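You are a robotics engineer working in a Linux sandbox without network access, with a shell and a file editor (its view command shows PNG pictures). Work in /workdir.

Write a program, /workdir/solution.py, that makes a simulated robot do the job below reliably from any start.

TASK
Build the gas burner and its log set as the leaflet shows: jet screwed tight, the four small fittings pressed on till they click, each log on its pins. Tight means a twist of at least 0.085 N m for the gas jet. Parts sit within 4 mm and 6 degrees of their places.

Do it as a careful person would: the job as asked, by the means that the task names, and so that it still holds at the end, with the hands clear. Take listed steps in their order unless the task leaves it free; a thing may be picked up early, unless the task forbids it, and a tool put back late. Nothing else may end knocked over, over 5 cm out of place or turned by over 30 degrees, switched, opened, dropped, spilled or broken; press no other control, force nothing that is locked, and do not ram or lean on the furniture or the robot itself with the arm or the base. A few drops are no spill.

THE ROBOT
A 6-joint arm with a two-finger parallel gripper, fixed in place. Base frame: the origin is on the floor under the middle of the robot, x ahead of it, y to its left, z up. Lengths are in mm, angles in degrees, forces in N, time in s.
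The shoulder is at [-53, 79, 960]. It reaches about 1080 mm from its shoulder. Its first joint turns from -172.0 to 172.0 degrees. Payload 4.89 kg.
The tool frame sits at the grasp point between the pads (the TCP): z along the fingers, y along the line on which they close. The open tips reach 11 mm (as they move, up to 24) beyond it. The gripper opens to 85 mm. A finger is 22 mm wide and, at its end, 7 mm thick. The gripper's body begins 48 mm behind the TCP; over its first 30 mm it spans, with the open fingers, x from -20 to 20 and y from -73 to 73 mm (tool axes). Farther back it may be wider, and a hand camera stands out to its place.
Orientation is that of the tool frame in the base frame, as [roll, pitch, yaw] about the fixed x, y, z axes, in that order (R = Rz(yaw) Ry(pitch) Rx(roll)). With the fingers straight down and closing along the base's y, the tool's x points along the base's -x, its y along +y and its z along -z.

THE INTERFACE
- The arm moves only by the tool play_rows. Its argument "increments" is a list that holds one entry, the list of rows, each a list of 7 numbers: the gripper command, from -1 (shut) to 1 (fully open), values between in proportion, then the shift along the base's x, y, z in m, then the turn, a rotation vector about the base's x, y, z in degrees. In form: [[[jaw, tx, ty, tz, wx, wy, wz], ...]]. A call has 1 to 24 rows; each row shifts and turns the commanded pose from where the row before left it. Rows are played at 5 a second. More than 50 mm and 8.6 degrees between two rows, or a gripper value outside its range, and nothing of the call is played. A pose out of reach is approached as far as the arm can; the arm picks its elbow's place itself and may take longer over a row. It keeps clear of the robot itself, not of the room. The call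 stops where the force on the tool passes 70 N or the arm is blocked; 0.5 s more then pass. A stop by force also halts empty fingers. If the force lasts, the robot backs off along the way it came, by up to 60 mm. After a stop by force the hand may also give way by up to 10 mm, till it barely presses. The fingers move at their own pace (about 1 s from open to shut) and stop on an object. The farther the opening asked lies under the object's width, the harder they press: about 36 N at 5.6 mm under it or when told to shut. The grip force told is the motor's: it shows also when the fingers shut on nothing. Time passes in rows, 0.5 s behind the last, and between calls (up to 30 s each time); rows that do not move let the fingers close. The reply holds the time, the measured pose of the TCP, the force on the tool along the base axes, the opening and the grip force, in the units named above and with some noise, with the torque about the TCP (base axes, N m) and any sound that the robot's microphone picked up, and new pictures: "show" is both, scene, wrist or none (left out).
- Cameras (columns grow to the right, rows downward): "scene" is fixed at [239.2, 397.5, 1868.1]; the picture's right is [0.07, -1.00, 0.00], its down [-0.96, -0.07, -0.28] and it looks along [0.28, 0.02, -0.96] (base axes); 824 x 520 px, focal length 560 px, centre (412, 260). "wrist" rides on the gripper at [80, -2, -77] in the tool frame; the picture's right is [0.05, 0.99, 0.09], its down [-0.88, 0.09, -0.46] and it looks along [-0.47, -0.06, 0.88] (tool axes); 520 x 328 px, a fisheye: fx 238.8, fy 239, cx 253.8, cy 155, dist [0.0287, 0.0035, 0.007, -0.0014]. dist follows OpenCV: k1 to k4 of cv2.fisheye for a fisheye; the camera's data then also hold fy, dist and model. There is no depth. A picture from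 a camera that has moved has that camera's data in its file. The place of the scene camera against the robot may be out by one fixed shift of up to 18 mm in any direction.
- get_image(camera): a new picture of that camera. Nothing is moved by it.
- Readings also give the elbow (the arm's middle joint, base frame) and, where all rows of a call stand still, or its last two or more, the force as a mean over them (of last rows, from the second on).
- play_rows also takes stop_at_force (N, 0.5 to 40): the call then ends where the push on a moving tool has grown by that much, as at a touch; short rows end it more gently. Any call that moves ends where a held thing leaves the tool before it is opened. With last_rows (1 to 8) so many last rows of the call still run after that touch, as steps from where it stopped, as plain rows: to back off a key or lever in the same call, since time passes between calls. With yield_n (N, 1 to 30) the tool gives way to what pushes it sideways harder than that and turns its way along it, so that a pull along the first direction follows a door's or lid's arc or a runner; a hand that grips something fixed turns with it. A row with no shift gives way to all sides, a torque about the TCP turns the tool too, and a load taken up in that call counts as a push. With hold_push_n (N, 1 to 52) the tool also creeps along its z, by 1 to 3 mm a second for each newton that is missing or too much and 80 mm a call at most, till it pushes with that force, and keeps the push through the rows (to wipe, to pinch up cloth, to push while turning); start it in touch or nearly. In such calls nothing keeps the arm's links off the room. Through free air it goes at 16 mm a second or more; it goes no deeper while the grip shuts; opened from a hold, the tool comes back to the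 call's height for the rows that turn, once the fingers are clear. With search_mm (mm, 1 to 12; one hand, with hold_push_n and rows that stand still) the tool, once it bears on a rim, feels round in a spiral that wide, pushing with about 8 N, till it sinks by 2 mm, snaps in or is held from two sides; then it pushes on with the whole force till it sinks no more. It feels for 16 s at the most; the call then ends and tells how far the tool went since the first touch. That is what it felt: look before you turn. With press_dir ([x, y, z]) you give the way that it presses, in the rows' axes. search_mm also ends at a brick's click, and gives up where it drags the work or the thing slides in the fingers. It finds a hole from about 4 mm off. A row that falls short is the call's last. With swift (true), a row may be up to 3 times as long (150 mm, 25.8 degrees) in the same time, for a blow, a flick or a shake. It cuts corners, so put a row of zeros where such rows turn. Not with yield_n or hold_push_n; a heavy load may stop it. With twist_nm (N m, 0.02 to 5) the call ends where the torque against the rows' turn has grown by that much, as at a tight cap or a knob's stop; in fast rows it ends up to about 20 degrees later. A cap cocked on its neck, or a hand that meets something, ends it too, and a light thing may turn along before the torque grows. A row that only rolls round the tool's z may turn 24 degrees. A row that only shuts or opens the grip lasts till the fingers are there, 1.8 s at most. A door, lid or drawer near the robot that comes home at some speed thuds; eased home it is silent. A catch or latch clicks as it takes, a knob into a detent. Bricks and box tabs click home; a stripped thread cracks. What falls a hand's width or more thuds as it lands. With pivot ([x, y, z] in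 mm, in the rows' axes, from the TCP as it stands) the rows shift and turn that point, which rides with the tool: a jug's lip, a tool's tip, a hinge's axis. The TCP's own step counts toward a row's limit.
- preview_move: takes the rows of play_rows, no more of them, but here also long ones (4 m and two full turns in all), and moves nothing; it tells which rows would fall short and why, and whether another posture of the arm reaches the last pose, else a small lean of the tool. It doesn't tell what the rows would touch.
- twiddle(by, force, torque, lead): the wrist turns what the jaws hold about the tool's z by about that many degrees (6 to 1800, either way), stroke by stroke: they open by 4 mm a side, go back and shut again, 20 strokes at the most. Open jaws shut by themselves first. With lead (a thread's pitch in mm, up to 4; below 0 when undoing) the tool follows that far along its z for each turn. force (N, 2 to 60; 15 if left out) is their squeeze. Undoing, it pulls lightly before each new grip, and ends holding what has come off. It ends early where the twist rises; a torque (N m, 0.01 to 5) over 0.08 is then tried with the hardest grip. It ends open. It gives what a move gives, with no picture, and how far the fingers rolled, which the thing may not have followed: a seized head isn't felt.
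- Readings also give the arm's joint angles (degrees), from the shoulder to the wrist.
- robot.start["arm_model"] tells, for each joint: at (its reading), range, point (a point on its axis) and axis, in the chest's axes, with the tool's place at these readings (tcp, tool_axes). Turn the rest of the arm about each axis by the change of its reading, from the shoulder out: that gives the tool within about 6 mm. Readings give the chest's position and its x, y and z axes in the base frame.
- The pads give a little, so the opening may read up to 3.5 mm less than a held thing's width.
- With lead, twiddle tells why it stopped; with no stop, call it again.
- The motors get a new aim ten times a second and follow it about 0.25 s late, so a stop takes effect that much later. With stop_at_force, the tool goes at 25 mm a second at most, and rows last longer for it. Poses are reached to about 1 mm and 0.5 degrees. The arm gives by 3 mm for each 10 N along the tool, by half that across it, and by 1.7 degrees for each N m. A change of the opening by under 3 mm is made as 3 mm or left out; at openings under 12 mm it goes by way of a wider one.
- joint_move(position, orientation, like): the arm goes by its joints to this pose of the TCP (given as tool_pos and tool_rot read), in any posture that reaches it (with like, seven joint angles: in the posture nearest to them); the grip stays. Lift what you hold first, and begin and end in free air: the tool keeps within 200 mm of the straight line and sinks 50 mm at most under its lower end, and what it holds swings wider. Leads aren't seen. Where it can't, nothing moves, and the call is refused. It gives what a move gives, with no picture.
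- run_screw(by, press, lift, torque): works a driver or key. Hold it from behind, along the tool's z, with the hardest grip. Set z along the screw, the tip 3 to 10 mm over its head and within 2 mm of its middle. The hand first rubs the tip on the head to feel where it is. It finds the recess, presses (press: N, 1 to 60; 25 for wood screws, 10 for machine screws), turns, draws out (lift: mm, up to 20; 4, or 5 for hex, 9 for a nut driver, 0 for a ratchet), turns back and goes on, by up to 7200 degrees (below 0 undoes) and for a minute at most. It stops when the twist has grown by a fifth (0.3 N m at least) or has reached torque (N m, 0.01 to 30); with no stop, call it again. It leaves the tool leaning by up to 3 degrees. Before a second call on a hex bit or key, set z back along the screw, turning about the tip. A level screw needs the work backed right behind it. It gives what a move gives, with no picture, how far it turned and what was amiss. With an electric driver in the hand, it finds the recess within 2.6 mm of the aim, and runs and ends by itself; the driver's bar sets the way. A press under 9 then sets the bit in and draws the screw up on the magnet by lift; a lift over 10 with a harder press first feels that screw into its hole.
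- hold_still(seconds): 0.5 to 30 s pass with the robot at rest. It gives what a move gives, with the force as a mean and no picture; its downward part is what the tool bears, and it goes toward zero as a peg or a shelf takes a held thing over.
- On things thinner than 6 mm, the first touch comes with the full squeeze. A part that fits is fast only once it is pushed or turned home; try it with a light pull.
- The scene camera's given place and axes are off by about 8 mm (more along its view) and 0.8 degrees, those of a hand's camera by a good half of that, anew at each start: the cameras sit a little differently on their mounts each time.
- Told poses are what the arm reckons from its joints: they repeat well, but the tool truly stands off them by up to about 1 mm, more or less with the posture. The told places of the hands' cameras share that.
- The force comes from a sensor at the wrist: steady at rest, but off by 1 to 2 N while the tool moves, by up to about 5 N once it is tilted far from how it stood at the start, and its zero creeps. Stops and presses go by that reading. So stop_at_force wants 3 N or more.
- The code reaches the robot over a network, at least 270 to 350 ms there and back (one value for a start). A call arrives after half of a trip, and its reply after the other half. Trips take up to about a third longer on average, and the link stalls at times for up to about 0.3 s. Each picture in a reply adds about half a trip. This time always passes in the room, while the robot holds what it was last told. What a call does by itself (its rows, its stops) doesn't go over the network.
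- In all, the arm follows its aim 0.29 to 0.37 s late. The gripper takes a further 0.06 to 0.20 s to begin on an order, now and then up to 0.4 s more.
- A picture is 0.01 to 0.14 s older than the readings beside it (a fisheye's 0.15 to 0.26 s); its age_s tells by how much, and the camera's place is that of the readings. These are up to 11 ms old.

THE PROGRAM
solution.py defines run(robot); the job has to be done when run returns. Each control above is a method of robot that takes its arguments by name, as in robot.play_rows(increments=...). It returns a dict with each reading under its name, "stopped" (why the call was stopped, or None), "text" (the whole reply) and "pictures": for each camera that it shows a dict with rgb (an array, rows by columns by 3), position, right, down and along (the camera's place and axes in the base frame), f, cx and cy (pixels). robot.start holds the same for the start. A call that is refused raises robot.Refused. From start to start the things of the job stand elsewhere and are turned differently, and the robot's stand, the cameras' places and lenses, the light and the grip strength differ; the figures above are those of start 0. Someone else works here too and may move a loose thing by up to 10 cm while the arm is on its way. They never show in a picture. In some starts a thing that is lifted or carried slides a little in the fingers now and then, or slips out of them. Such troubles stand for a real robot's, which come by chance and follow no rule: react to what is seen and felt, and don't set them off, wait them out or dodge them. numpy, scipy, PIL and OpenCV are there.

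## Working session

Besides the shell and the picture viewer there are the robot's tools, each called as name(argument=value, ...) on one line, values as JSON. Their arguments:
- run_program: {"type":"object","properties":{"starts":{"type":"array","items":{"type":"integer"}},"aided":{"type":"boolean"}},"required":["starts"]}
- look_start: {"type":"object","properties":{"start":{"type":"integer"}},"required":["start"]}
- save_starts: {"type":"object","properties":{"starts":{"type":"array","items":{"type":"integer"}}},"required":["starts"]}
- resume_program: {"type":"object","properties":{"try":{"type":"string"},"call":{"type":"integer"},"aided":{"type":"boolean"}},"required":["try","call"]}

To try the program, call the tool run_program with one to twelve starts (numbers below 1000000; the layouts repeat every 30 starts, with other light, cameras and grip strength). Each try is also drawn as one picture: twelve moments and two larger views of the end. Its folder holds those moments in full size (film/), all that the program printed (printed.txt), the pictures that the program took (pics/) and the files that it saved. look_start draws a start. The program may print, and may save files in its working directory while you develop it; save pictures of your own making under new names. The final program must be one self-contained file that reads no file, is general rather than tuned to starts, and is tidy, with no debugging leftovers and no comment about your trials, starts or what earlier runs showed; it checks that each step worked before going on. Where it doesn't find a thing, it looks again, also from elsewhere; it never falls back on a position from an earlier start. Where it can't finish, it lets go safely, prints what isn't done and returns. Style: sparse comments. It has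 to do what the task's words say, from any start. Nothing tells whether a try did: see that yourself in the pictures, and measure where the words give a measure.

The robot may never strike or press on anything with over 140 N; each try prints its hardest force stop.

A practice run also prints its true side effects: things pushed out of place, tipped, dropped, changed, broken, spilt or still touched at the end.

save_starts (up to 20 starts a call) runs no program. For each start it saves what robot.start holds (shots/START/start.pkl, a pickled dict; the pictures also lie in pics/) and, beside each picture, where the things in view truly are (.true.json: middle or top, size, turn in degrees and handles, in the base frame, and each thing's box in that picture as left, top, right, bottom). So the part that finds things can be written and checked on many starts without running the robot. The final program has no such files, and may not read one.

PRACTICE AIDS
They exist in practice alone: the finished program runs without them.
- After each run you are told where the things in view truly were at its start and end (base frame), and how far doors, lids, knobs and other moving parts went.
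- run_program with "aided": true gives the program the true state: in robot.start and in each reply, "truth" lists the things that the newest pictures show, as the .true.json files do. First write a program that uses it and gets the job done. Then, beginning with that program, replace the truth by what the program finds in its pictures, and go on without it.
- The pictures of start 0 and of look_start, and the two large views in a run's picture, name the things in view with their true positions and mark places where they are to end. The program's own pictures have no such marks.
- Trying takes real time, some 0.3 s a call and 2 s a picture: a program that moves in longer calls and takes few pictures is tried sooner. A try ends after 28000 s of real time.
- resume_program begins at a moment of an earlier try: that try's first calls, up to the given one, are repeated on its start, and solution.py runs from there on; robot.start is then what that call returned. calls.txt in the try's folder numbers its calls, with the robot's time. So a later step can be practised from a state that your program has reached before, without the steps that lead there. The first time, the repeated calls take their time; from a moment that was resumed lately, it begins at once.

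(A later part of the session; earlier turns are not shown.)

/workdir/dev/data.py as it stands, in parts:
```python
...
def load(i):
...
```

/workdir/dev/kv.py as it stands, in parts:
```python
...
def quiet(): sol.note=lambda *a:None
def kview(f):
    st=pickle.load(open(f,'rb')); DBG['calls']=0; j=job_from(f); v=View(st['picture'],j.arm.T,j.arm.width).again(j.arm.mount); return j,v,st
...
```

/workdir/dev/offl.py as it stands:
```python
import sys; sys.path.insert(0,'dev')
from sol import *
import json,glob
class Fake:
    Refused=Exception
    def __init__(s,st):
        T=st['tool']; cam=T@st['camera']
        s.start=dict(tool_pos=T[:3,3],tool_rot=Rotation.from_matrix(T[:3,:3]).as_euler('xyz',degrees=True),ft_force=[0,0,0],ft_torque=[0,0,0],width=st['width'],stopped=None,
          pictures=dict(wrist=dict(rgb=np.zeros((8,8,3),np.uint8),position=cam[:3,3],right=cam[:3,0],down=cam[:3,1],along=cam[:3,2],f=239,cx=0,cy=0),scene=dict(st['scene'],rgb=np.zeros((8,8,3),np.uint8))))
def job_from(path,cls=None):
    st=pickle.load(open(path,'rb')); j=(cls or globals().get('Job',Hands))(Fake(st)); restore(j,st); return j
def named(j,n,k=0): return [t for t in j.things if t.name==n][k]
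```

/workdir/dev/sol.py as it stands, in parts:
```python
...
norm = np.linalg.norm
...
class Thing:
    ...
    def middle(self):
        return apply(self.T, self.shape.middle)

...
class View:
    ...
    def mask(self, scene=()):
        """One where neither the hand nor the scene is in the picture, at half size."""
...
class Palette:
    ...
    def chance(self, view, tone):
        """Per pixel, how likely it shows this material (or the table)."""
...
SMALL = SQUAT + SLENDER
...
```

View /workdir/dev/v.png

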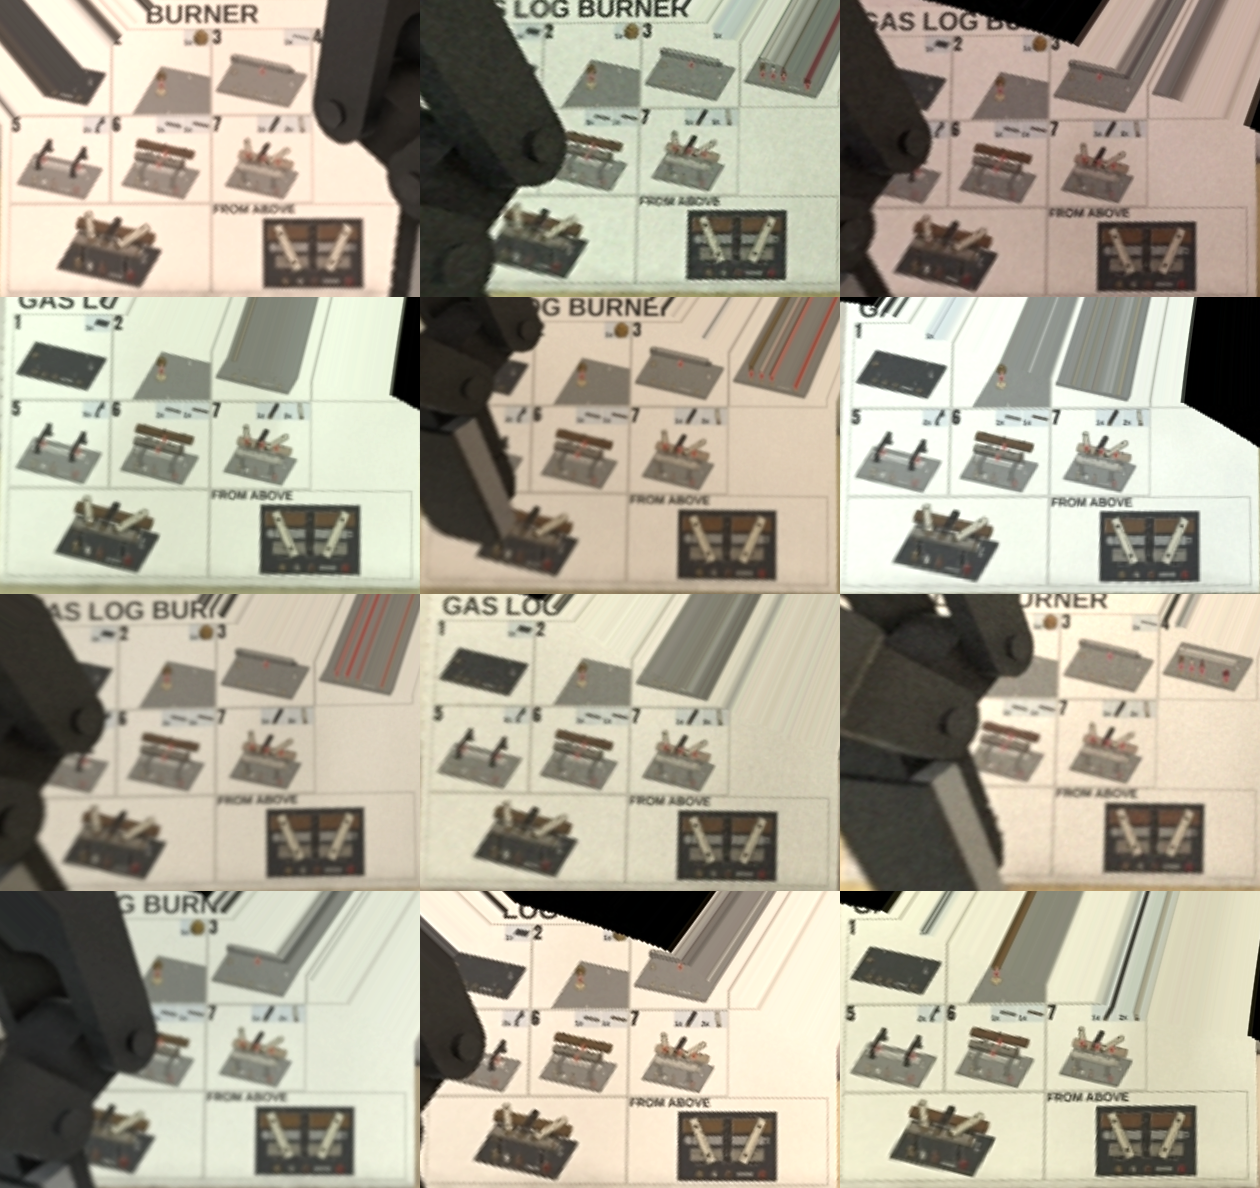

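run_program(starts=[448,449,450,451,452,453,454,455,456,457,458,459], aided=true)

```text
start 448: the program ran to its end; ended at 1192 s after 526 calls; force stops 0; side effects: none; picture: runs/071_start448/film.png
truly, at the start (base frame, mm): burner bar middle [610.0, 746.0, 746.0], turned 139.0 degrees; grate bar middle [484.0, 399.0, 776.0], turned 61.0 degrees; grate bar middle [702.0, 385.0, 776.0], turned -36.0 degrees; oak log middle [216.0, 849.0, 762.0], turned 58.0 degrees; ash log middle [117.0, 921.0, 762.0], turned 57.0 degrees; birch log middle [868.0, 409.0, 749.0], turned -73.0 degrees; charred log middle [742.0, 248.0, 749.0], turned 138.0 degrees; birch log middle [884.0, 660.0, 749.0], turned -99.0 degrees; gas jet middle [677.0, 513.0, 747.0], turned -55.0 degrees; pilot hood middle [615.0, 297.0, 746.0], turned 130.0 degrees; spark electrode middle [652.0, 425.0, 746.0], turned -107.0 degrees; flame sensor middle [773.0, 335.0, 744.0], turned -79.0 degrees; igniter button middle [780.0, 485.0, 748.0], turned -27.0 degrees; burner pan middle [492.0, 626.0, 762.0], turned -46.0 degrees
truly, at the end (base frame, mm): burner bar middle [502.0, 640.0, 782.0], turned -46.0 degrees; grate bar middle [448.0, 695.0, 792.0], turned 134.0 degrees; grate bar middle [560.0, 581.0, 792.0], turned -46.0 degrees; oak log middle [536.0, 670.0, 834.0], turned 134.0 degrees; ash log middle [472.0, 607.0, 834.0], turned 135.0 degrees; birch log middle [558.0, 581.0, 855.0], turned 19.0 degrees; charred log middle [503.0, 639.0, 855.0], turned -136.0 degrees; birch log middle [449.0, 695.0, 855.0], turned 69.0 degrees; pilot hood middle [370.0, 626.0, 775.0], turned -176.0 degrees; spark electrode middle [402.0, 594.0, 777.0], turned -31.0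 degrees; flame sensor middle [433.0, 562.0, 779.0], turned -46.0 degrees; igniter button middle [506.0, 487.0, 768.0], turned 80.0 degrees; burner pan middle [491.0, 626.0, 762.0], turned -46.0 degrees; wooden rest middle [287.0, 797.0, 741.0], turned -25.0 degrees; leaflet middle [612.0, 979.0, 870.0], turned -43.0 degrees
gas jet: tightened with 0.21 N m
The burner and its log set are built.

start 449: the program ran to its end; ended at 1085 s after 487 calls; force stops 0; side effects: none; picture: runs/071_start449/film.png
truly, at the start (base frame, mm): burner bar middle [217.0, 710.0, 759.0], turned 41.0 degrees; grate bar middle [526.0, 282.0, 783.0], turned -100.0 degrees; grate bar middle [628.0, 391.0, 783.0], turned 22.0 degrees; oak log middle [21.0, 857.0, 768.0], turned 53.0 degrees; ash log middle [119.0, 790.0, 768.0], turned -126.0 degrees; birch log middle [813.0, 219.0, 756.0], turned -100.0 degrees; charred log middle [799.0, 485.0, 756.0], turned 96.0 degrees; birch log middle [558.0, 642.0, 756.0], turned 123.0 degrees; gas jet middle [304.0, 444.0, 753.0], turned -25.0 degrees; pilot hood middle [647.0, 544.0, 753.0], turned -15.0 degrees; spark electrode middle [688.0, 255.0, 752.0], turned -88.0 degrees; flame sensor middle [735.0, 333.0, 751.0], turned 110.0 degrees; igniter button middle [329.0, 399.0, 754.0], turned -49.0 degrees; burner pan middle [401.0, 573.0, 769.0], turned -42.0 degrees
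truly, at the end (base frame, mm): burner bar middle [411.0, 588.0, 789.0], turned -42.0 degrees; grate bar middle [472.0, 533.0, 799.0], turned 138.0 degrees; grate bar middle [353.0, 640.0, 799.0], turned 138.0 degrees; oak log middle [443.0, 620.0, 840.0], turned 138.0 degrees; ash log middle [383.0, 553.0, 840.0], turned -42.0 degrees; birch log middle [471.0, 533.0, 862.0], turned 23.0 degrees; charred log middle [412.0, 586.0, 862.0], turned -132.0 degrees; birch log middle [354.0, 639.0, 862.0], turned 73.0 degrees; pilot hood middle [280.0, 565.0, 782.0], turned 166.0 degrees; spark electrode middle [314.0, 535.0, 784.0], turned -60.0 degrees; flame sensor middle [347.0, 505.0, 786.0], turned -56.0 degrees; igniter button middle [425.0, 435.0, 774.0], turned -14.0 degrees; burner pan middle [401.0, 573.0, 769.0], turned -42.0 degrees; wooden rest middle [260.0, 756.0, 748.0], turned -55.0 degrees; leaflet middle [645.0, 826.0, 877.0], turned -40.0 degrees
gas jet: tightened with 0.24 N m
The burner and its log set are built.

start 450: the program ran to its end; ended at 998 s after 439 calls; force stops 0; side effects: none; picture: runs/071_start450/film.png
truly, at the start (base frame, mm): burner bar middle [358.0, 583.0, 753.0], turned 38.0 degrees; grate bar middle [644.0, 172.0, 777.0], turned -55.0 degrees; grate bar middle [684.0, 84.0, 777.0], turned 147.0 degrees; oak log middle [347.0, 880.0, 763.0], turned 57.0 degrees; ash log middle [300.0, 670.0, 763.0], turned -119.0 degrees; birch log middle [758.0, 82.0, 750.0], turned -135.0 degrees; charred log middle [733.0, 479.0, 750.0], turned 140.0 degrees; birch log middle [863.0, 312.0, 750.0], turned -46.0 degrees; gas jet middle [510.0, 183.0, 748.0], turned 144.0 degrees; pilot hood middle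 [882.0, 36.0, 747.0], turned 69.0 degrees; spark electrode middle [790.0, 294.0, 747.0], turned -168.0 degrees; flame sensor middle [486.0, 270.0, 745.0], turned -173.0 degrees; igniter button middle [564.0, 219.0, 749.0], turned -146.0 degrees; burner pan middle [541.0, 431.0, 763.0], turned -52.0 degrees
truly, at the end (base frame, mm): burner bar middle [554.0, 445.0, 783.0], turned -52.0 degrees; grate bar middle [506.0, 505.0, 793.0], turned -52.0 degrees; grate bar middle [604.0, 379.0, 793.0], turned 128.0 degrees; oak log middle [591.0, 469.0, 835.0], turned 128.0 degrees; ash log middle [519.0, 415.0, 835.0], turned -52.0 degrees; birch log middle [603.0, 380.0, 856.0], turned 13.0 degrees; charred log middle [556.0, 443.0, 856.0], turned 38.0 degrees; birch log middle [507.0, 505.0, 856.0], turned -117.0 degrees; pilot hood middle [421.0, 446.0, 776.0], turned 140.0 degrees; spark electrode middle [448.0, 410.0, 778.0], turned -79.0 degrees; flame sensor middle [476.0, 375.0, 780.0], turned -87.0 degrees; igniter button middle [540.0, 291.0, 769.0], turned -120.0 degrees; burner pan middle [541.0, 431.0, 763.0], turned -52.0 degrees; wooden rest middle [341.0, 561.0, 742.0], turned -49.0 degrees; leaflet middle [828.0, 665.0, 871.0], turned -56.0 degrees
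gas jet: tightened with 0.23 N m
The burner and its log set are built.

start 451: the program ran to its end; ended at 1210 s after 543 calls; force stops 0; side effects: none; picture: runs/071_start451/film.png
truly, at the start (base frame, mm): burner bar middle [346.0, 677.0, 758.0], turned 65.0 degrees; grate bar middle [615.0, 312.0, 782.0], turned 75.0 degrees; grate bar middle [787.0, 270.0, 782.0], turned -78.0 degrees; oak log middle [353.0, 847.0, 767.0], turned 57.0 degrees; ash log middle [208.0, 892.0, 767.0], turned -166.0 degrees; birch log middle [846.0, 178.0, 755.0], turned -150.0 degrees; charred log middle [806.0, 478.0, 755.0], turned 167.0 degrees; birch log middle [943.0, 589.0, 755.0], turned 132.0 degrees; gas jet middle [683.0, 708.0, 752.0], turned 42.0 degrees; pilot hood middle [501.0, 388.0, 752.0], turned 146.0 degrees; spark electrode middle [469.0, 437.0, 751.0], turned 59.0 degrees; flame sensor middle [845.0, 363.0, 750.0], turned -1.0 degrees; igniter button middle [738.0, 445.0, 753.0], turned -125.0 degrees; wooden rest middle [355.0, 661.0, 747.0], turned -27.0 degrees
truly, at the end (base frame, mm): burner bar middle [578.0, 619.0, 788.0], turned -32.0 degrees; grate bar middle [512.0, 659.0, 798.0], turned 148.0 degrees; grate bar middle [649.0, 576.0, 798.0], turned -32.0 degrees; oak log middle [604.0, 656.0, 839.0], turned 149.0 degrees; ash log middle [557.0, 579.0, 839.0], turned 149.0 degrees; birch log middle [648.0, 576.0, 861.0], turned -146.0 degrees; charred log middle [581.0, 617.0, 861.0], turned 58.0 degrees; birch log middle [513.0, 659.0, 861.0], turned -97.0 degrees; pilot hood middle [454.0, 573.0, 781.0], turned -180.0 degrees; spark electrode middle [492.0, 549.0, 783.0], turned -109.0 degrees; flame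 sensor middle [530.0, 526.0, 785.0], turned -91.0 degrees; igniter button middle [620.0, 471.0, 773.0], turned -66.0 degrees; burner pan middle [571.0, 602.0, 768.0], turned -32.0 degrees; wooden rest middle [355.0, 661.0, 747.0], turned -27.0 degrees; leaflet middle [746.0, 864.0, 875.0], turned -34.0 degrees
gas jet: tightened with 0.21 N m
The burner and its log set are built.

start 452: the program ran to its end; ended at 1120 s after 494 calls; force stops 0; side effects: none; picture: runs/071_start452/film.png
truly, at the start (base frame, mm): burner bar middle [621.0, -212.0, 745.0], turned -49.0 degrees; grate bar middle [278.0, -549.0, 770.0], turned -114.0 degrees; grate bar middle [167.0, -612.0, 770.0], turned -167.0 degrees; oak log middle [894.0, -83.0, 755.0], turned -26.0 degrees; ash log middle [737.0, -119.0, 755.0], turned 136.0 degrees; birch log middle [106.0, -766.0, 743.0], turned -167.0 degrees; charred log middle [472.0, -781.0, 743.0], turned -139.0 degrees; birch log middle [331.0, -725.0, 743.0], turned -135.0 degrees; gas jet middle [55.0, -673.0, 740.0], turned 7.0 degrees; pilot hood middle [279.0, -381.0, 739.0], turned 104.0 degrees; spark electrode middle [400.0, -632.0, 739.0], turned -2.0 degrees; flame sensor middle [285.0, -486.0, 738.0], turned 137.0 degrees; igniter button middle [495.0, -630.0, 741.0], turned -89.0 degrees
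truly, at the end (base frame, mm): burner bar middle [521.0, -407.0, 776.0], turned -132.0 degrees; grate bar middle [573.0, -350.0, 786.0], turned 48.0 degrees; grate bar middle [465.0, -468.0, 786.0], turned 48.0 degrees; oak log middle [553.0, -439.0, 827.0], turned -132.0 degrees; ash log middle [486.0, -378.0, 827.0], turned -132.0 degrees; birch log middle [466.0, -468.0, 849.0], turned 113.0 degrees; charred log middle [519.0, -408.0, 849.0], turned 137.0 degrees; birch log middle [572.0, -351.0, 849.0], turned -18.0 degrees; pilot hood middle [500.0, -276.0, 769.0], turned 92.0 degrees; spark electrode middle [469.0, -309.0, 771.0], turned -178.0 degrees; flame sensor middle [439.0, -342.0, 773.0], turned 166.0 degrees; igniter button middle [368.0, -420.0, 761.0], turned 49.0 degrees; burner pan middle [506.0, -397.0, 756.0], turned -132.0 degrees; wooden rest middle [660.0, -229.0, 735.0], turned -152.0 degrees; leaflet middle [767.0, -570.0, 863.0], turned -123.0 degrees
gas jet: tightened with 0.21 N m
The burner and its log set are built.

start 453: the program ran to its end; ended at 1209 s after 500 calls; force stops 0; side effects: none; picture: runs/071_start453/film.png
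truly, at the start (base frame, mm): burner bar middle [587.0, 715.0, 746.0], turned 136.0 degrees; grate bar middle [857.0, 82.0, 776.0], turned 102.0 degrees; grate bar middle [654.0, 224.0, 776.0], turned -84.0 degrees; oak log middle [337.0, 744.0, 761.0], turned 54.0 degrees; ash log middle [200.0, 779.0, 761.0], turned 26.0 degrees; birch log middle [869.0, 460.0, 749.0], turned 151.0 degrees; charred log middle [784.0, 168.0, 749.0], turned 37.0 degrees; birch log middle [848.0, 369.0, 749.0], turned 121.0 degrees; gas jet middle [740.0, 273.0, 746.0], turned 74.0 degrees; pilot hood middle [492.0, 326.0, 746.0], turned 157.0 degrees; spark electrode middle [622.0, 299.0, 745.0], turned 151.0 degrees; flame sensor middle [751.0, 511.0, 744.0], turned 84.0 degrees; igniter button middle [693.0, 400.0, 747.0], turned 151.0 degrees
truly, at the end (base frame, mm): 
gas jet: tightened with 0.29 N m
The burner and its log set are built.

start 454: the program ran to its end; ended at 1255 s after 549 calls; force stops 0; side effects: none; picture: runs/071_start454/film.png
truly, at the start (base frame, mm): burner bar middle [254.0, 711.0, 748.0], turned 64.0 degrees; grate bar middle [676.0, 516.0, 772.0], turned -44.0 degrees; grate bar middle [650.0, 369.0, 772.0], turned -34.0 degrees; oak log middle [165.0, 747.0, 758.0], turned 59.0 degrees; ash log middle [-33.0, 827.0, 758.0], turned 174.0 degrees; birch log middle [820.0, 342.0, 745.0], turned -57.0 degrees; charred log middle [814.0, 648.0, 745.0], turned -135.0 degrees; birch log middle [644.0, 716.0, 745.0], turned 145.0 degrees; gas jet middle [402.0, 471.0, 743.0], turned 125.0 degrees; pilot hood middle [686.0, 279.0, 742.0], turned -31.0 degrees; spark electrode middle [751.0, 471.0, 742.0],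 turned 71.0 degrees; flame sensor middle [443.0, 777.0, 740.0], turned 38.0 degrees; igniter button middle [468.0, 386.0, 744.0], turned -63.0 degrees
truly, at the end (base frame, mm): burner bar middle [439.0, 639.0, 778.0], turned -30.0 degrees; grate bar middle [371.0, 678.0, 788.0], turned 150.0 degrees; grate bar middle [510.0, 597.0, 788.0], turned 150.0 degrees; oak log middle [463.0, 677.0, 830.0], turned 150.0 degrees; ash log middle [418.0, 599.0, 830.0], turned 150.0 degrees; birch log middle [508.0, 598.0, 851.0], turned -145.0 degrees; charred log middle [441.0, 637.0, 851.0], turned 60.0 degrees; birch log middle [372.0, 678.0, 851.0], turned 85.0 degrees; pilot hood middle [315.0, 590.0, 771.0], turned -178.0 degrees; spark electrode middle [354.0, 568.0, 773.0], turned -15.0 degrees; flame sensor middle [392.0, 545.0, 775.0], turned -45.0 degrees; igniter button middle [483.0, 492.0, 764.0], turned -109.0 degrees; burner pan middle [432.0, 622.0, 758.0], turned -30.0 degrees; wooden rest middle [245.0, 727.0, 737.0], turned -30.0 degrees; leaflet middle [563.0, 960.0, 866.0], turned -33.0 degrees
gas jet: tightened with 0.43 N m
The burner and its log set are built.

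start 455: the program ran to its end; ended at 1114 s after 507 calls; force stops 0; side effects: none; picture: runs/071_start455/film.png
truly, at the start (base frame, mm): burner bar middle [681.0, 19.0, 759.0], turned 146.0 degrees; grate bar middle [328.0, -330.0, 785.0], turned -114.0 degrees; grate bar middle [300.0, -400.0, 785.0], turned -124.0 degrees; oak log middle [783.0, 66.0, 771.0], turned -51.0 degrees; ash log middle [763.0, 196.0, 771.0], turned -38.0 degrees; birch log middle [357.0, -261.0, 758.0], turned -47.0 degrees; charred log middle [292.0, -538.0, 758.0], turned -74.0 degrees; birch log middle [457.0, -414.0, 758.0], turned 73.0 degrees; gas jet middle [183.0, -446.0, 756.0], turned 139.0 degrees; pilot hood middle [575.0, -569.0, 755.0], turned -44.0 degrees; spark electrode middle [446.0, -82.0, 755.0], turned -58.0 degrees; flame sensor middle [373.0, -476.0, 753.0], turned -141.0 degrees; igniter button middle [603.0, -410.0, 757.0], turned 127.0 degrees; burner pan middle [575.0, -167.0, 771.0], turned -126.0 degrees; leaflet middle [913.0, -320.0, 879.0], turned -131.0 degrees
truly, at the end (base frame, mm): burner bar middle [592.0, -175.0, 791.0], turned -126.0 degrees; grate bar middle [637.0, -112.0, 801.0], turned -126.0 degrees; grate bar middle [542.0, -242.0, 801.0], turned -126.0 degrees; oak log middle [626.0, -204.0, 843.0], turned -126.0 degrees; ash log middle [554.0, -150.0, 843.0], turned 54.0 degrees; birch log middle [637.0, -114.0, 864.0], turned -11.0 degrees; charred log middle [590.0, -177.0, 864.0], turned -36.0 degrees; birch log middle [543.0, -241.0, 864.0], turned -61.0 degrees; pilot hood middle [556.0, -47.0, 784.0], turned 100.0 degrees; spark electrode middle [529.0, -84.0, 786.0], turned -127.0 degrees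; flame sensor middle [503.0, -120.0, 788.0], turned -125.0 degrees; igniter button middle [441.0, -205.0, 777.0], turned 150.0 degrees; burner pan middle [575.0, -167.0, 771.0], turned -126.0 degrees; wooden rest middle [708.0, 32.0, 750.0], turned -139.0 degrees; leaflet middle [913.0, -320.0, 879.0], turned -131.0 degrees
gas jet: tightened with 0.32 N m
The burner and its log set are built.

start 456: the program ran to its end; ended at 1118 s after 503 calls; force stops 0; side effects: none; picture: runs/071_start456/film.png
truly, at the start (base frame, mm): burner bar middle [338.0, 650.0, 748.0], turned 48.0 degrees; grate bar middle [895.0, 381.0, 772.0], turned 71.0 degrees; grate bar middle [724.0, 294.0, 772.0], turned -118.0 degrees; oak log middle [334.0, 791.0, 757.0], turned 59.0 degrees; ash log middle [181.0, 862.0, 757.0], turned -104.0 degrees; birch log middle [923.0, 233.0, 745.0], turned 168.0 degrees; charred log middle [709.0, 199.0, 745.0], turned -13.0 degrees; birch log middle [743.0, 503.0, 745.0], turned -127.0 degrees; gas jet middle [594.0, 671.0, 742.0], turned -38.0 degrees; pilot hood middle [609.0, 315.0, 742.0], turned 151.0 degrees; spark electrode middle [579.0, 269.0, 741.0], turned 74.0 degrees; flame sensor middle [491.0, 290.0, 740.0], turned -85.0 degrees; igniter button middle [818.0, 160.0, 743.0], turned 97.0 degrees; burner pan middle [510.0, 532.0, 758.0], turned -39.0 degrees; wooden rest middle [346.0, 670.0, 737.0], turned -41.0 degrees
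truly, at the end (base frame, mm): burner bar middle [518.0, 547.0, 778.0], turned -39.0 degrees; grate bar middle [582.0, 496.0, 788.0], turned 141.0 degrees; grate bar middle [458.0, 596.0, 788.0], turned -39.0 degrees; oak log middle [549.0, 581.0, 829.0], turned -38.0 degrees; ash log middle [492.0, 510.0, 829.0], turned 141.0 degrees; birch log middle [582.0, 496.0, 851.0], turned 27.0 degrees; charred log middle [521.0, 546.0, 851.0], turned 51.0 degrees; birch log middle [459.0, 595.0, 851.0], turned 76.0 degrees; pilot hood middle [389.0, 517.0, 771.0], turned 173.0 degrees; spark electrode middle [424.0, 489.0, 773.0], turned -39.0 degrees; flame sensor middle [459.0, 461.0, 775.0], turned -62.0 degrees; igniter button middle [541.0, 396.0, 763.0], turned -122.0 degrees; burner pan middle [509.0, 532.0, 758.0], turned -39.0 degrees; wooden rest middle [346.0, 670.0, 737.0], turned -41.0 degrees; leaflet middle [750.0, 797.0, 865.0], turned -41.0 degrees
gas jet: tightened with 0.26 N m
The burner and its log set are built.

start 457: the program ran to its end; ended at 1095 s after 486 calls; force stops 0; side effects: none; picture: runs/071_start457/film.png
truly, at the start (base frame, mm): burner bar middle [143.0, 701.0, 758.0], turned 56.0 degrees; grate bar middle [50.0, 926.0, 782.0], turned 159.0 degrees; grate bar middle [547.0, 395.0, 782.0], turned -25.0 degrees; oak log middle [58.0, 765.0, 768.0], turned 63.0 degrees; ash log middle [371.0, 397.0, 768.0], turned -39.0 degrees; birch log middle [810.0, 532.0, 755.0], turned 122.0 degrees; charred log middle [619.0, 299.0, 755.0], turned 32.0 degrees; birch log middle [695.0, 433.0, 755.0], turned 48.0 degrees; gas jet middle [497.0, 758.0, 753.0], turned -125.0 degrees; pilot hood middle [605.0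, 514.0, 752.0], turned -140.0 degrees; spark electrode middle [722.0, 273.0, 752.0], turned -31.0 degrees; flame sensor middle [609.0, 367.0, 750.0], turned -85.0 degrees; igniter button middle [585.0, 633.0, 754.0], turned 140.0 degrees; wooden rest middle [135.0, 681.0, 747.0], turned -42.0 degrees; burner pan middle [388.0, 612.0, 768.0], turned -43.0 degrees
truly, at the end (base frame, mm): burner bar middle [398.0, 627.0, 788.0], turned -43.0 degrees; grate bar middle [458.0, 571.0, 798.0], turned -43.0 degrees; grate bar middle [342.0, 680.0, 798.0], turned -43.0 degrees; oak log middle [431.0, 658.0, 840.0], turned -43.0 degrees; ash log middle [369.0, 592.0, 840.0], turned -43.0 degrees; birch log middle [457.0, 572.0, 861.0], turned -158.0 degrees; charred log middle [400.0, 626.0, 861.0], turned -133.0 degrees; birch log middle [342.0, 679.0, 861.0], turned 72.0 degrees; pilot hood middle [267.0, 607.0, 781.0], turned -177.0 degrees; spark electrode middle [299.0, 577.0, 783.0], turned -40.0 degrees; flame sensor middle [332.0, 546.0, 785.0], turned -57.0 degrees; igniter button middle [409.0, 474.0, 774.0], turned -6.0 degrees; burner pan middle [388.0, 612.0, 768.0], turned -43.0 degrees; wooden rest middle [135.0, 681.0, 747.0], turned -42.0 degrees; leaflet middle [651.0, 838.0, 876.0], turned -35.0 degrees
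gas jet: tightened with 0.27 N m
grate bar: the part slipped out of the fingers
The burner and its log set are built.

start 458: the program ran to its end; ended at 1291 s after 556 calls; force stops 0; side effects: none; picture: runs/071_start458/film.png
truly, at the start (base frame, mm): burner bar middle [147.0, 673.0, 754.0], turned 67.0 degrees; grate bar middle [526.0, 389.0, 777.0], turned -44.0 degrees; grate bar middle [638.0, 177.0, 777.0], turned 67.0 degrees; oak log middle [165.0, 870.0, 763.0], turned 49.0 degrees; ash log middle [26.0, 947.0, 763.0], turned -123.0 degrees; birch log middle [683.0, 288.0, 750.0], turned -69.0 degrees; charred log middle [642.0, 462.0, 750.0], turned -40.0 degrees; birch log middle [738.0, 539.0, 750.0], turned -179.0 degrees; gas jet middle [475.0, 470.0, 748.0], turned -128.0 degrees; pilot hood middle [383.0, 368.0, 747.0], turned 169.0 degrees; spark electrode middle [527.0, 628.0, 747.0], turned -169.0 degrees; flame sensor middle [549.0, 310.0, 746.0], turned 150.0 degrees; igniter button middle [419.0, 778.0, 749.0], turned -123.0 degrees
truly, at the end (base frame, mm): burner bar middle [350.0, 609.0, 784.0], turned -38.0 degrees; grate bar middle [289.0, 657.0, 793.0], turned 142.0 degrees; grate bar middle [416.0, 559.0, 793.0], turned 142.0 degrees; oak log middle [380.0, 644.0, 835.0], turned -37.0 degrees; ash log middle [324.0, 572.0, 835.0], turned -38.0 degrees; birch log middle [415.0, 559.0, 856.0], turned -153.0 degrees; charred log middle [352.0, 608.0, 856.0], turned -128.0 degrees; birch log middle [289.0, 656.0, 856.0], turned -103.0 degrees; pilot hood middle [221.0, 577.0, 777.0], turned 155.0 degrees; spark electrode middle [257.0, 550.0, 779.0], turned -37.0 degrees; flame sensor middle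 [293.0, 522.0, 781.0], turned -85.0 degrees; igniter button middle [376.0, 458.0, 769.0], turned -118.0 degrees; burner pan middle [341.0, 594.0, 763.0], turned -38.0 degrees; wooden rest middle [151.0, 703.0, 742.0], turned -39.0 degrees; leaflet middle [529.0, 889.0, 871.0], turned -36.0 degrees
gas jet: tightened with 0.23 N m
The burner and its log set are built.

start 459: the program ran to its end; ended at 1160 s after 506 calls; force stops 0; side effects: none; picture: runs/071_start459/film.png
truly, at the start (base frame, mm): burner bar middle [634.0, -267.0, 763.0], turned 128.0 degrees; grate bar middle [250.0, -287.0, 787.0], turned 138.0 degrees; grate bar middle [192.0, -524.0, 787.0], turned -76.0 degrees; oak log middle [879.0, -64.0, 773.0], turned -66.0 degrees; ash log middle [676.0, -134.0, 773.0], turned -22.0 degrees; birch log middle [63.0, -568.0, 760.0], turned -35.0 degrees; charred log middle [444.0, -772.0, 760.0], turned 126.0 degrees; birch log middle [244.0, -737.0, 760.0], turned -30.0 degrees; gas jet middle [232.0, -406.0, 758.0], turned -159.0 degrees; pilot hood middle [168.0, -481.0, 757.0], turned -151.0 degrees; spark electrode middle [290.0, -619.0, 757.0], turned -32.0 degrees; flame sensor middle [119.0, -647.0, 755.0], turned 147.0 degrees; igniter button middle [396.0, -584.0, 759.0], turned -145.0 degrees; wooden rest middle [617.0, -228.0, 752.0], turned -132.0 degrees; burner pan middle [445.0, -361.0, 773.0], turned -139.0 degrees
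truly, at the end (base frame, mm): burner bar middle [459.0, -373.0, 793.0], turned -139.0 degrees; grate bar middle [517.0, -322.0, 803.0], turned -139.0 degrees; grate bar middle [396.0, -427.0, 803.0], turned 41.0 degrees; oak log middle [486.0, -408.0, 845.0], turned 41.0 degrees; ash log middle [427.0, -340.0, 845.0], turned -139.0 degrees; birch log middle [397.0, -426.0, 866.0], turned -74.0 degrees; charred log middle [457.0, -374.0, 866.0], turned -49.0 degrees; birch log middle [517.0, -323.0, 866.0], turned -24.0 degrees; pilot hood middle [453.0, -240.0, 786.0], turned 70.0 degrees; spark electrode middle [419.0, -270.0, 788.0], turned -135.0 degrees; flame sensor middle [385.0, -299.0, 790.0], turned -122.0 degrees; igniter button middle [305.0, -367.0, 779.0], turned -41.0 degrees; burner pan middle [445.0, -361.0, 773.0], turned -139.0 degrees; wooden rest middle [617.0, -228.0, 752.0], turned -132.0 degrees; leaflet middle [735.0, -578.0, 881.0], turned -142.0 degrees
gas jet: tightened with 0.33 N m
The burner and its log set are built.
```

```bash
cd /workdir && cp -r dev/src dev/bak/14; dev/sum.sh 071
```

```text
== 071_start448 ga f bu f pi f sp f fl ig gr gr as oa f bi bi ch JUDGE ok 1.61
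== 071_start449 ga bu pi sp f fl ig gr gr as oa bi bi ch JUDGE ok 1.00
== 071_start450 ga bu pi sp fl ig gr.48 grx2 as oa bi bi ch JUDGE ok 1.86
== 071_start451 f ga f bu f pi sp f fl ig gr gr as oa RAKE@460 (spot@467 0.54) bi bi ch JUDGE ok 1.80
== 071_start452 ga bu (spot@99 0.0) pi sp f fl ig gr gr as oa bi bi ch JUDGE ok 1.35
== 071_start453 (last@33 0.00) (spot@35 0.28) ga bu pi sp f fl (spot@261 0.54) (spot@263 0.46) (spot@271 0.48) (spot@273 0.46) (spot@280 0.51) (spot@282 0.49) ig gr.48 gr.50 as (reg@411 0.61) (reg@416 0.62) oa bi bi ch
   [500 [('charred log', np.float64(438.4), 5.0, 0)] 438.37]
== 071_start454 ga f bu f pi f sp f fl ig gr gr as oa f bi bi ch JUDGE ok 1.67
== 071_start455 ga bu pi sp f fl ig gr.51 gr.52 as oa bi bi ch JUDGE ok 2.05
== 071_start456 (spot@30 0.0) ga f bu f pi sp fl ig gr gr as oa bi bi ch JUDGE ok 1.43
== 071_start457 (spot@30 0.0) ga bu f pi sp fl ig gr
   [332 grate bar SLIP] gr as oa bi bi ch JUDGE ok 1.48
== 071_start458 (spot@29 0.0) f ga f bu f pi f sp f flx2 ig gr gr as (reg@467 0.59) (reg@471 0.62) oa bi bi ch JUDGE ok 1.71
== 071_start459 ga bu
   [98 in the way grate bar] f pi sp f flx4 igx2 gr gr as oa bi bi ch JUDGE ok 1.42
```

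```bash
cd /workdir && grep -E 'igniter|last look' runs/071_start453/notes.txt | cut -c1-130 | sed -n 1,22p; awk '/plan flame/,/check igniter/' runs/071_start459/notes.txt | grep -v '>\|register\|pressing' | cut -c1-140 | head -60; python3 - <<'P'
import cv2,glob,numpy as np
fs=['runs/071_start453/d0263_spot.jpg',sorted(glob.glob('runs/071_start453/d*_check.jpg'))[-1]]
cv2.imwrite('dev/v.png',np.vstack([cv2.imread(f) for f in fs]))
P
```

```text
[27 62s cpu18] igniter button 0.41 off [-0.5 -0.4  0.7] yaw 151.0 tilt 0
[33 106s cpu30] last look 0.00 [-0. -0.  0.] off [-87.4  21.9   0.7] yaw 70.0 tilt 0
[47 146s cpu38] last look 1.00 [-0.01  0.11  0.  ] off [-0.6  0.1  0.7] yaw 70.0 tilt 0
[94 326s cpu41] last look 0.92 [ 0.61 -0.05  0.  ] off [-0.4 -0.6 -0.6] yaw 136.0 tilt 1
[119 382s cpu46] last look 0.91 [-0.05  0.01  0.  ] off [-1.4  0.  -0.3] yaw 157.0 tilt 89
[164 474s cpu51] last look 0.87 [ 1.81 -0.97  0.01] off [-0.9 -0.2  0.5] yaw 151.0 tilt 90
[200 549s cpu54] last look 0.98 [-0.34  0.65  0.  ] off [-1.3  0.3 -0.1] yaw 84.0 tilt 101
[217 587s cpu56] last look 0.96 [ 0.2   0.08 -0.  ] off [-0.4 -0.1 -0.1] yaw 61.0 tilt 100
[254 657s cpu58] spot igniter button 0.56 off [-0.4 -0.2  0.8] yaw 151.0 tilt 0
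[261 676s cpu65] spot igniter button 0.54 off [-0.8 -0.3  0.7] yaw 151.0 tilt 0
[263 686s cpu66] spot igniter button 0.46 off [-0.6 -0.7  0.8] yaw 151.0 tilt 0
[271 712s cpu78] spot igniter button 0.48 off [-0.9 -0.4  0.7] yaw 151.0 tilt 0
[273 727s cpu79] spot igniter button 0.46 off [-0.8 -0.2  0.8] yaw 151.0 tilt 0
[280 746s cpu89] spot igniter button 0.51 off [-0.8 -0.6  0.7] yaw 151.0 tilt 0
[282 759s cpu90] spot igniter button 0.49 off [-0.6 -0.2  0.7] yaw 151.0 tilt 0
[282 759s cpu92] plan igniter button 0.00 [ 22. 636. 764.   0.  90. 112.] [ 25. 499. 788.  -0.  90. -92.]
[286 771s cpu92] last look 0.94 [ 0.05 -0.19 -0.  ] off [-0.5 -0.4  0.7] yaw 151.0 tilt 0
[319 833s cpu93] check igniter button [ 0.06 -0.22 -0.09] [-0.06  0.03  0.02] 1.00 off [-149.2  -23.2   20.8] yaw 151.0 tilt 0
[324 844s cpu93] last look 0.88 [0.26 0.08 0.01] off [-0.7  0.5 -0.1] yaw -84.0 tilt 0
[351 897s cpu95] last look 0.86 [ 0.09 -0.11  0.01] off [-1.1  0.5 -0.1] yaw 102.0 tilt 0
[376 948s cpu97] last look 0.62 [-0.12  0.25  0.  ] off [-0.7 -0.9  0.8] yaw 26.0 tilt 0
[403 1006s cpu98] last look 0.77 [-0.03  0.28  0.  ] off [-0.9 -0.2  0.8] yaw 54.0 tilt 0
[222 589s cpu52] plan flame sensor 8.25 [-94. 362. 776.  43.  71. -20.] [-87. 374. 793. -41.  49.  37.]
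[225 599s cpu52] last look 0.99 [ 0.29 -1.24  0.  ] off [-0.1 -0.8  0.5] yaw 57.0 tilt 100
[228 605s cpu52] gripped 16.40 [0.1 2.9 0.8] [ 0.42 -0.89  0.12]
[229 607s cpu52] lifted 16.40 [0.  2.4 0. ] [-0.17  0.05 -0.13]
[231 613s cpu53] measure 4 [0.11 0.   0.19] [-0.07 -0.01 -0.19] 0.74 off [ 0.5  0.6 -2.8] yaw -124.0 tilt 1
[232 615s cpu53] aligned 4.42 [0.28 0.62 0.17] [-0.02 -0.01  0.08]
[233 615s cpu53] measure 4 [ 0.09 -0.08  0.08] [-0.06 -0.14 -0.18] 0.76 off [ 0.5  0.8 -2. ] yaw -123.0 tilt 1
[233 615s cpu53] aligned 0.81 [0.32 0.59 0.45] [-0.25 -0.02  0.  ]
[236 620s cpu53] snapshot 
[237 620s cpu53] measure 4 [0.69 0.13 1.29] [-0.15  4.03 -0.29] 0.77 off [ 1.8  1.6 -3. ] yaw -123.0 tilt 1
[240 625s cpu53] aligned 3.10 [0.21 0.03 0.47] [ 0.02  0.16 -0.1 ]
[241 625s cpu53] measure 4 [-0.01 -0.09  0.09] [-0.05  0.06 -0.18] 0.74 off [ 1.2  1.1 -2.7] yaw -123.0 tilt 3
[241 625s cpu53] aligned 0.60 [0.32 0.09 0.5 ] [-0.07  0.   -0.  ]
[241 625s cpu53] try 0 0
[243 630s cpu53] ease 7.36 [-0.2  0.3  0.1] [-0.05 -0.01 -0.04]
[244 631s cpu53] ease 7.33 [-0.3  0.6  3.9] [ 0.05 -0.09 -0.01]
[245 633s cpu53] ease 7.05 [-0.6  0.8 10.2] [ 0.17 -0.15  0.04]
[248 636s cpu53] measure 4 [-0.31  0.37 -0.74] [-0.18  1.19 -0.18] 0.67 off [ 1.7  0.9 -1.8] yaw -122.0 tilt 1
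[249 638s cpu53] aligned 1.07 [-0.22  0.21 -0.43] [-0.    0.06 -0.01]
[249 638s cpu53] try 0 0
[251 641s cpu53] ease 7.16 [ 0.  -0.2  0.3] [0.   0.   0.01]
[252 643s cpu53] ease 7.10 [ 0.  -0.1  4. ] [ 0.08 -0.05  0.04]
[253 644s cpu53] ease 7.05 [ 0.1  0.9 11.2] [ 0.15 -0.09  0.09]
[255 647s cpu53] try 2 0
[258 652s cpu53] ease 7.16 [ 0.  -0.2  0.7] [0.   0.02 0.01]
[259 654s cpu53] ease 7.10 [0.1 0.2 4.1] [0.05 0.   0.05]
[260 655s cpu53] ease 6.95 [-0.2  0.8 10.5] [ 0.16 -0.09  0.1 ]
[262 658s cpu53] try -2 0
[265 664s cpu53] ease -1.84 [-0.1  0.4  1.5] [-0.06  0.06  0.  ]
[272 681s cpu54] touched [ 0.49 -0.2   0.51] [-0.1 -0.2  0.5]
[280 693s cpu54] check flame sensor [ 0.   -0.14  0.03] [-0.03  0.4   0.01] 0.82 off [-0.1 -0.1  0.6] yaw -122.0 tilt 0
[280 693s cpu54] snapshot 
[282 699s cpu55] spot igniter button 1.06 off [-0.8 -0.5  0.4] yaw -145.0 tilt 0
[282 699s cpu56] plan igniter button 0.00 [ -72.  560.  775.    0.   90. -139.] [-74. 321. 799.   0.  90. 116.]
[286 713s cpu56] last look 1.00 [-0.    0.75  0.  ] off [-0.8  0.2  0.4] yaw -145.0 tilt 0
[291 722s cpu56] gripped 23.20 [ 0.1 -0.7 -0.3] [-0.49  0.35  0.16]
[292 724s cpu56] lifted 23.20 [ 0.1 -0.7 -0.7] [ 0.11  0.03 -0.02]
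[295 735s cpu56] measure 4 [-0.18  0.03  0.81] [-0.04 -0.29 -0.01] 0.97 off [-1.3  0.2 -0.2] yaw -41.0 tilt 0
[296 737s cpu56] aligned 3.41 [-0.24 -0.05  0.09] [-0.04 -0.   -0.  ]
[297 737s cpu57] measure 4 [-0.28  0.28 -0.32] [-0.1  -0.18  0.01] 0.98 off [-1.5  0.2 -0.2] yaw -41.0 tilt 0
[297 737s cpu57] aligned 0.48 [-0.43 -0.09  0.19] [-0.11  0.19  0.  ]
[299 741s cpu57] snapshot 
[300 741s cpu57] measure 4 [-0.07 -0.31  0.31] [ 0.03 -0.13 -0.04] 1.00 off [-1.3  0.2 -1. ] yaw -41.0 tilt 0
[302 745s cpu57] aligned 0.75 [ 0.49 -0.09  0.45] [-0.03 -0.1   0.  ]
[302 745s cpu57] try 0 0
[304 748s cpu57] ease 8.68 [ 0.5 -0.2  0.5] [-0.01  0.04  0.  ]
[305 750s cpu57] ease 8.68 [-0.1  0.1  2.8] [0.07 0.01 0.  ]
[306 751s cpu57] ease 8.68 [-0.6  1.6  8.6] [ 0.08  0.03 -0.01]
[309 754s cpu57] measure 4 [-0.    0.19  0.23] [-0.05 -0.05 -0.04] 1.00 off [-1.5  0.3 -0.7] yaw -41.0 tilt 1
[309 754s cpu57] aligned 0.44 [ 0.4  -0.05 -0.19] [-0.07 -0.03 -0.  ]
[309 754s cpu57] try 0 0
[311 758s cpu57] ease 8.34 [0.3 0.3 0.4] [-0.03  0.05  0.02]
[312 760s cpu57] ease 7.94 [-3.4  0.7  3.4] [0.   0.16 0.02]
[313 761s cpu57] ease 5.14 [-0.7  0.8 -0.3] [-0.05  0.01  0.01]
[314 763s cpu57] ease 4.04 [-0.1  0.4  0.2] [-0.05 -0.01  0.01]
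[315 764s cpu57] ease 3.04 [0.5 0.3 0.3] [-0.03  0.06  0.02]
[316 766s cpu57] ease 1.04 [0.6 0.3 0. ] [-0.03  0.09  0.04]
[325 782s cpu57] touched [-0.07  0.77  0.45] [ 0.4 -0.1 -0.4]
[333 794s cpu57] check igniter button [ 0.25 -0.02  0.04] [-0.01 -0.01 -0.01] 1.00 off [ 0.2 -0.5  0.5] yaw -41.0 tilt 0
```

View /workdir/dev/v.png

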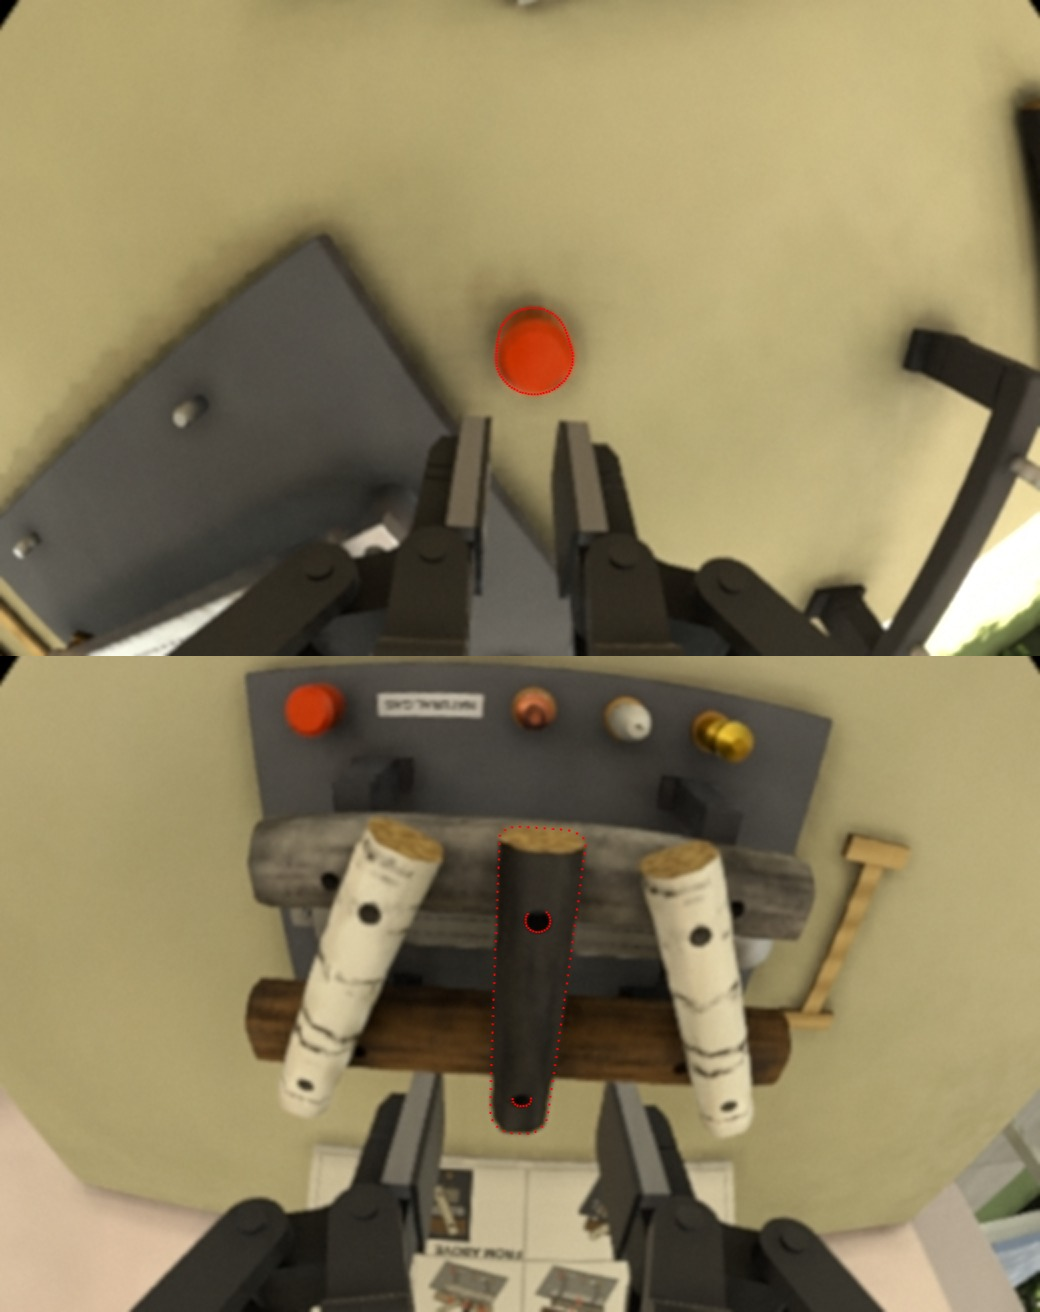

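```bash
cd /workdir && cat > dev/t_col.py <<'P'
from kv import *
quiet(); import collections
R=collections.defaultdict(dict)
for d in sorted(glob.glob('runs/0[3-7]*_start*')):
    s=int(d.split('start')[1])
    for f in sorted(glob.glob(d+'/k*_spot1[0-4].pkl')):
        try: st=pickle.load(open(f,'rb'))
        except Exception: continue
        i=int(f.split('spot')[1][:-4]); n=st['things'][i][0]
        if s in R[n] or n not in SMALL or n not in st['truth']: continue
        try: j,v,st=kview(f)
        except Exception as e: continue
        t=j.things[i]
        if norm(t.middle()-st['truth'][n][0]['centre'])>3 or not hasattr(j.palette,'level'): continue
        core=t.shape.core(); m=cv2.erode(np.uint8((v.mask()>0)&(v.mask([(core,t.T)])==0)),np.ones((3,3)))>0
        if m.sum()<10: continue
        sh=v.shades[::2,::2]-j.palette.neutral
        plain=(v.mask()>0)&(abs(sh[...,1:]-j.palette.table[1:])<(0.035,0.05)).all(2)
        sh=sh-(np.percentile(sh[...,0][plain],60),0,0)
        R[n][s]=dict(px=sh[m],chance=j.palette.chance(v,t.shape.tone)[::2,::2][m].mean(),table=j.palette.table,f=f,neutral=j.palette.neutral)
pickle.dump(dict(R),open('dev/col.pkl','wb'))
for n,D in R.items():
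    if not D: continue
    M=np.array([np.median(x['px'],0) for x in D.values()])
    print(n,len(D),'mean',M.mean(0),'sd',M.std(0),'min',M.min(0),'max',M.max(0))
    for s in sorted(D,key=lambda s:D[s]['chance'])[:6]: print('   ',s,round(float(D[s]['chance']),2),np.median(D[s]['px'],0),D[s]['px'].std(0),'table',D[s]['table'][1:],'neutral',D[s]['neutral'][1:])
P
python3 dev/t_col.py
```

```text
gas jet 144 mean [-0.58  0.26  0.74] sd [0.18 0.05 0.16] min [-1.02  0.16  0.44] max [-0.11  0.39  1.29]
    50 0.65 [-0.76  0.23  1.29] [0.12 0.01 0.15] table [0.15 0.26] neutral [0.06 0.03]
    67 0.68 [-0.77  0.21  1.27] [0.23 0.02 0.16] table [0.07 0.29] neutral [0.04 0.02]
    353 0.69 [-0.65  0.27  0.44] [0.14 0.01 0.04] table [0.14 0.12] neutral [0.08 0.11]
    167 0.71 [-0.53  0.27  0.44] [0.13 0.02 0.04] table [0.09 0.17] neutral [0.   0.06]
    449 0.72 [-0.12  0.26  0.48] [0.27 0.04 0.07] table [0.06 0.21] neutral [0.01 0.02]
    170 0.75 [-0.44  0.29  0.46] [0.14 0.02 0.03] table [0.18 0.11] neutral [-0.03  0.08]
pilot hood 137 mean [-0.54  0.25  0.74] sd [0.14 0.04 0.15] min [-0.87  0.16  0.45] max [-0.07  0.39  1.25]
    453 0.65 [-0.6   0.24  1.25] [0.29 0.05 0.25] table [0.04 0.25] neutral [0.04 0.09]
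    62 0.67 [-0.38  0.27  0.45] [0.29 0.05 0.05] table [0.09 0.13] neutral [-0.02  0.08]
    426 0.71 [-0.54  0.25  1.2 ] [0.28 0.04 0.22] table [0.08 0.26] neutral [0.01 0.02]
    444 0.71 [-0.79  0.21  1.2 ] [0.25 0.04 0.16] table [0.1  0.16] neutral [-0.   -0.06]
    217 0.74 [-0.47  0.27  0.47] [0.25 0.04 0.04] table [0.04 0.2 ] neutral [0.01 0.01]
    218 0.76 [-0.46  0.23  0.5 ] [0.29 0.04 0.06] table [0.07 0.13] neutral [-0.02 -0.02]
spark electrode 137 mean [0.27 0.02 0.06] sd [0.11 0.01 0.02] min [-0.02 -0.01 -0.01] max [0.53 0.05 0.1 ]
    68 0.6 [-0.02  0.02  0.05] [0.08 0.01 0.01] table [0.05 0.23] neutral [-0.04  0.09]
    349 0.65 [0.02 0.01 0.07] [0.12 0.01 0.03] table [0.11 0.11] neutral [-0.01  0.05]
    103 0.66 [ 0.15  0.01 -0.01] [0.08 0.   0.06] table [0.09 0.14] neutral [-0.01  0.12]
    353 0.67 [0.07 0.02 0.03] [0.07 0.02 0.01] table [0.14 0.12] neutral [0.08 0.11]
    202 0.69 [0.05 0.   0.06] [0.07 0.01 0.01] table [0.07 0.22] neutral [0.01 0.07]
    447 0.69 [ 0.16 -0.    0.04] [0.12 0.01 0.03] table [0.05 0.16] neutral [-0.01  0.14]
flame sensor 136 mean [-0.58  0.57  0.59] sd [0.18 0.07 0.21] min [-0.99  0.43  0.23] max [-0.12  0.78  1.2 ]
    347 0.55 [-0.73  0.59  1.2 ] [0.25 0.04 0.14] table [0.04 0.3 ] neutral [-0.01 -0.06]
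    59 0.6 [-0.89  0.57  1.16] [0.26 0.05 0.16] table [0.05 0.34] neutral [-0.03 -0.02]
    353 0.6 [-0.85  0.64  1.11] [0.22 0.05 0.16] table [0.14 0.12] neutral [0.08 0.11]
    61 0.61 [-0.9   0.65  1.12] [0.23 0.04 0.14] table [0.09 0.21] neutral [-0.05 -0.03]
    196 0.63 [-0.57  0.5   1.07] [0.25 0.03 0.17] table [0.12 0.16] neutral [-0.   -0.05]
    187 0.71 [-0.15  0.49  0.56] [0.31 0.15 0.14] table [0.13 0.15] neutral [-0.02 -0.05]
igniter button 136 mean [-0.63  0.99  0.15] sd [0.13 0.12 0.24] min [-0.93  0.71 -0.32] max [-0.35  1.29  0.9 ]
    164 0.1 [-0.93  1.02  0.9 ] [0.05 0.03 0.07] table [0.08 0.14] neutral [-0.05  0.08]
    453 0.17 [-0.77  1.02  0.85] [0.08 0.14 0.14] table [0.04 0.25] neutral [0.04 0.09]
    444 0.38 [-0.77  1.03  0.76] [0.09 0.11 0.15] table [0.1  0.16] neutral [-0.   -0.06]
    151 0.5 [-0.81  0.79  0.53] [0.13 0.1  0.08] table [0.03 0.43] neutral [0.05 0.11]
    196 0.53 [-0.46  0.72  0.46] [0.14 0.06 0.07] table [0.12 0.16] neutral [-0.   -0.05]
    448 0.54 [-0.85  1.    0.65] [0.05 0.04 0.06] table [0.13 0.2 ] neutral [0.07 0.01]
```

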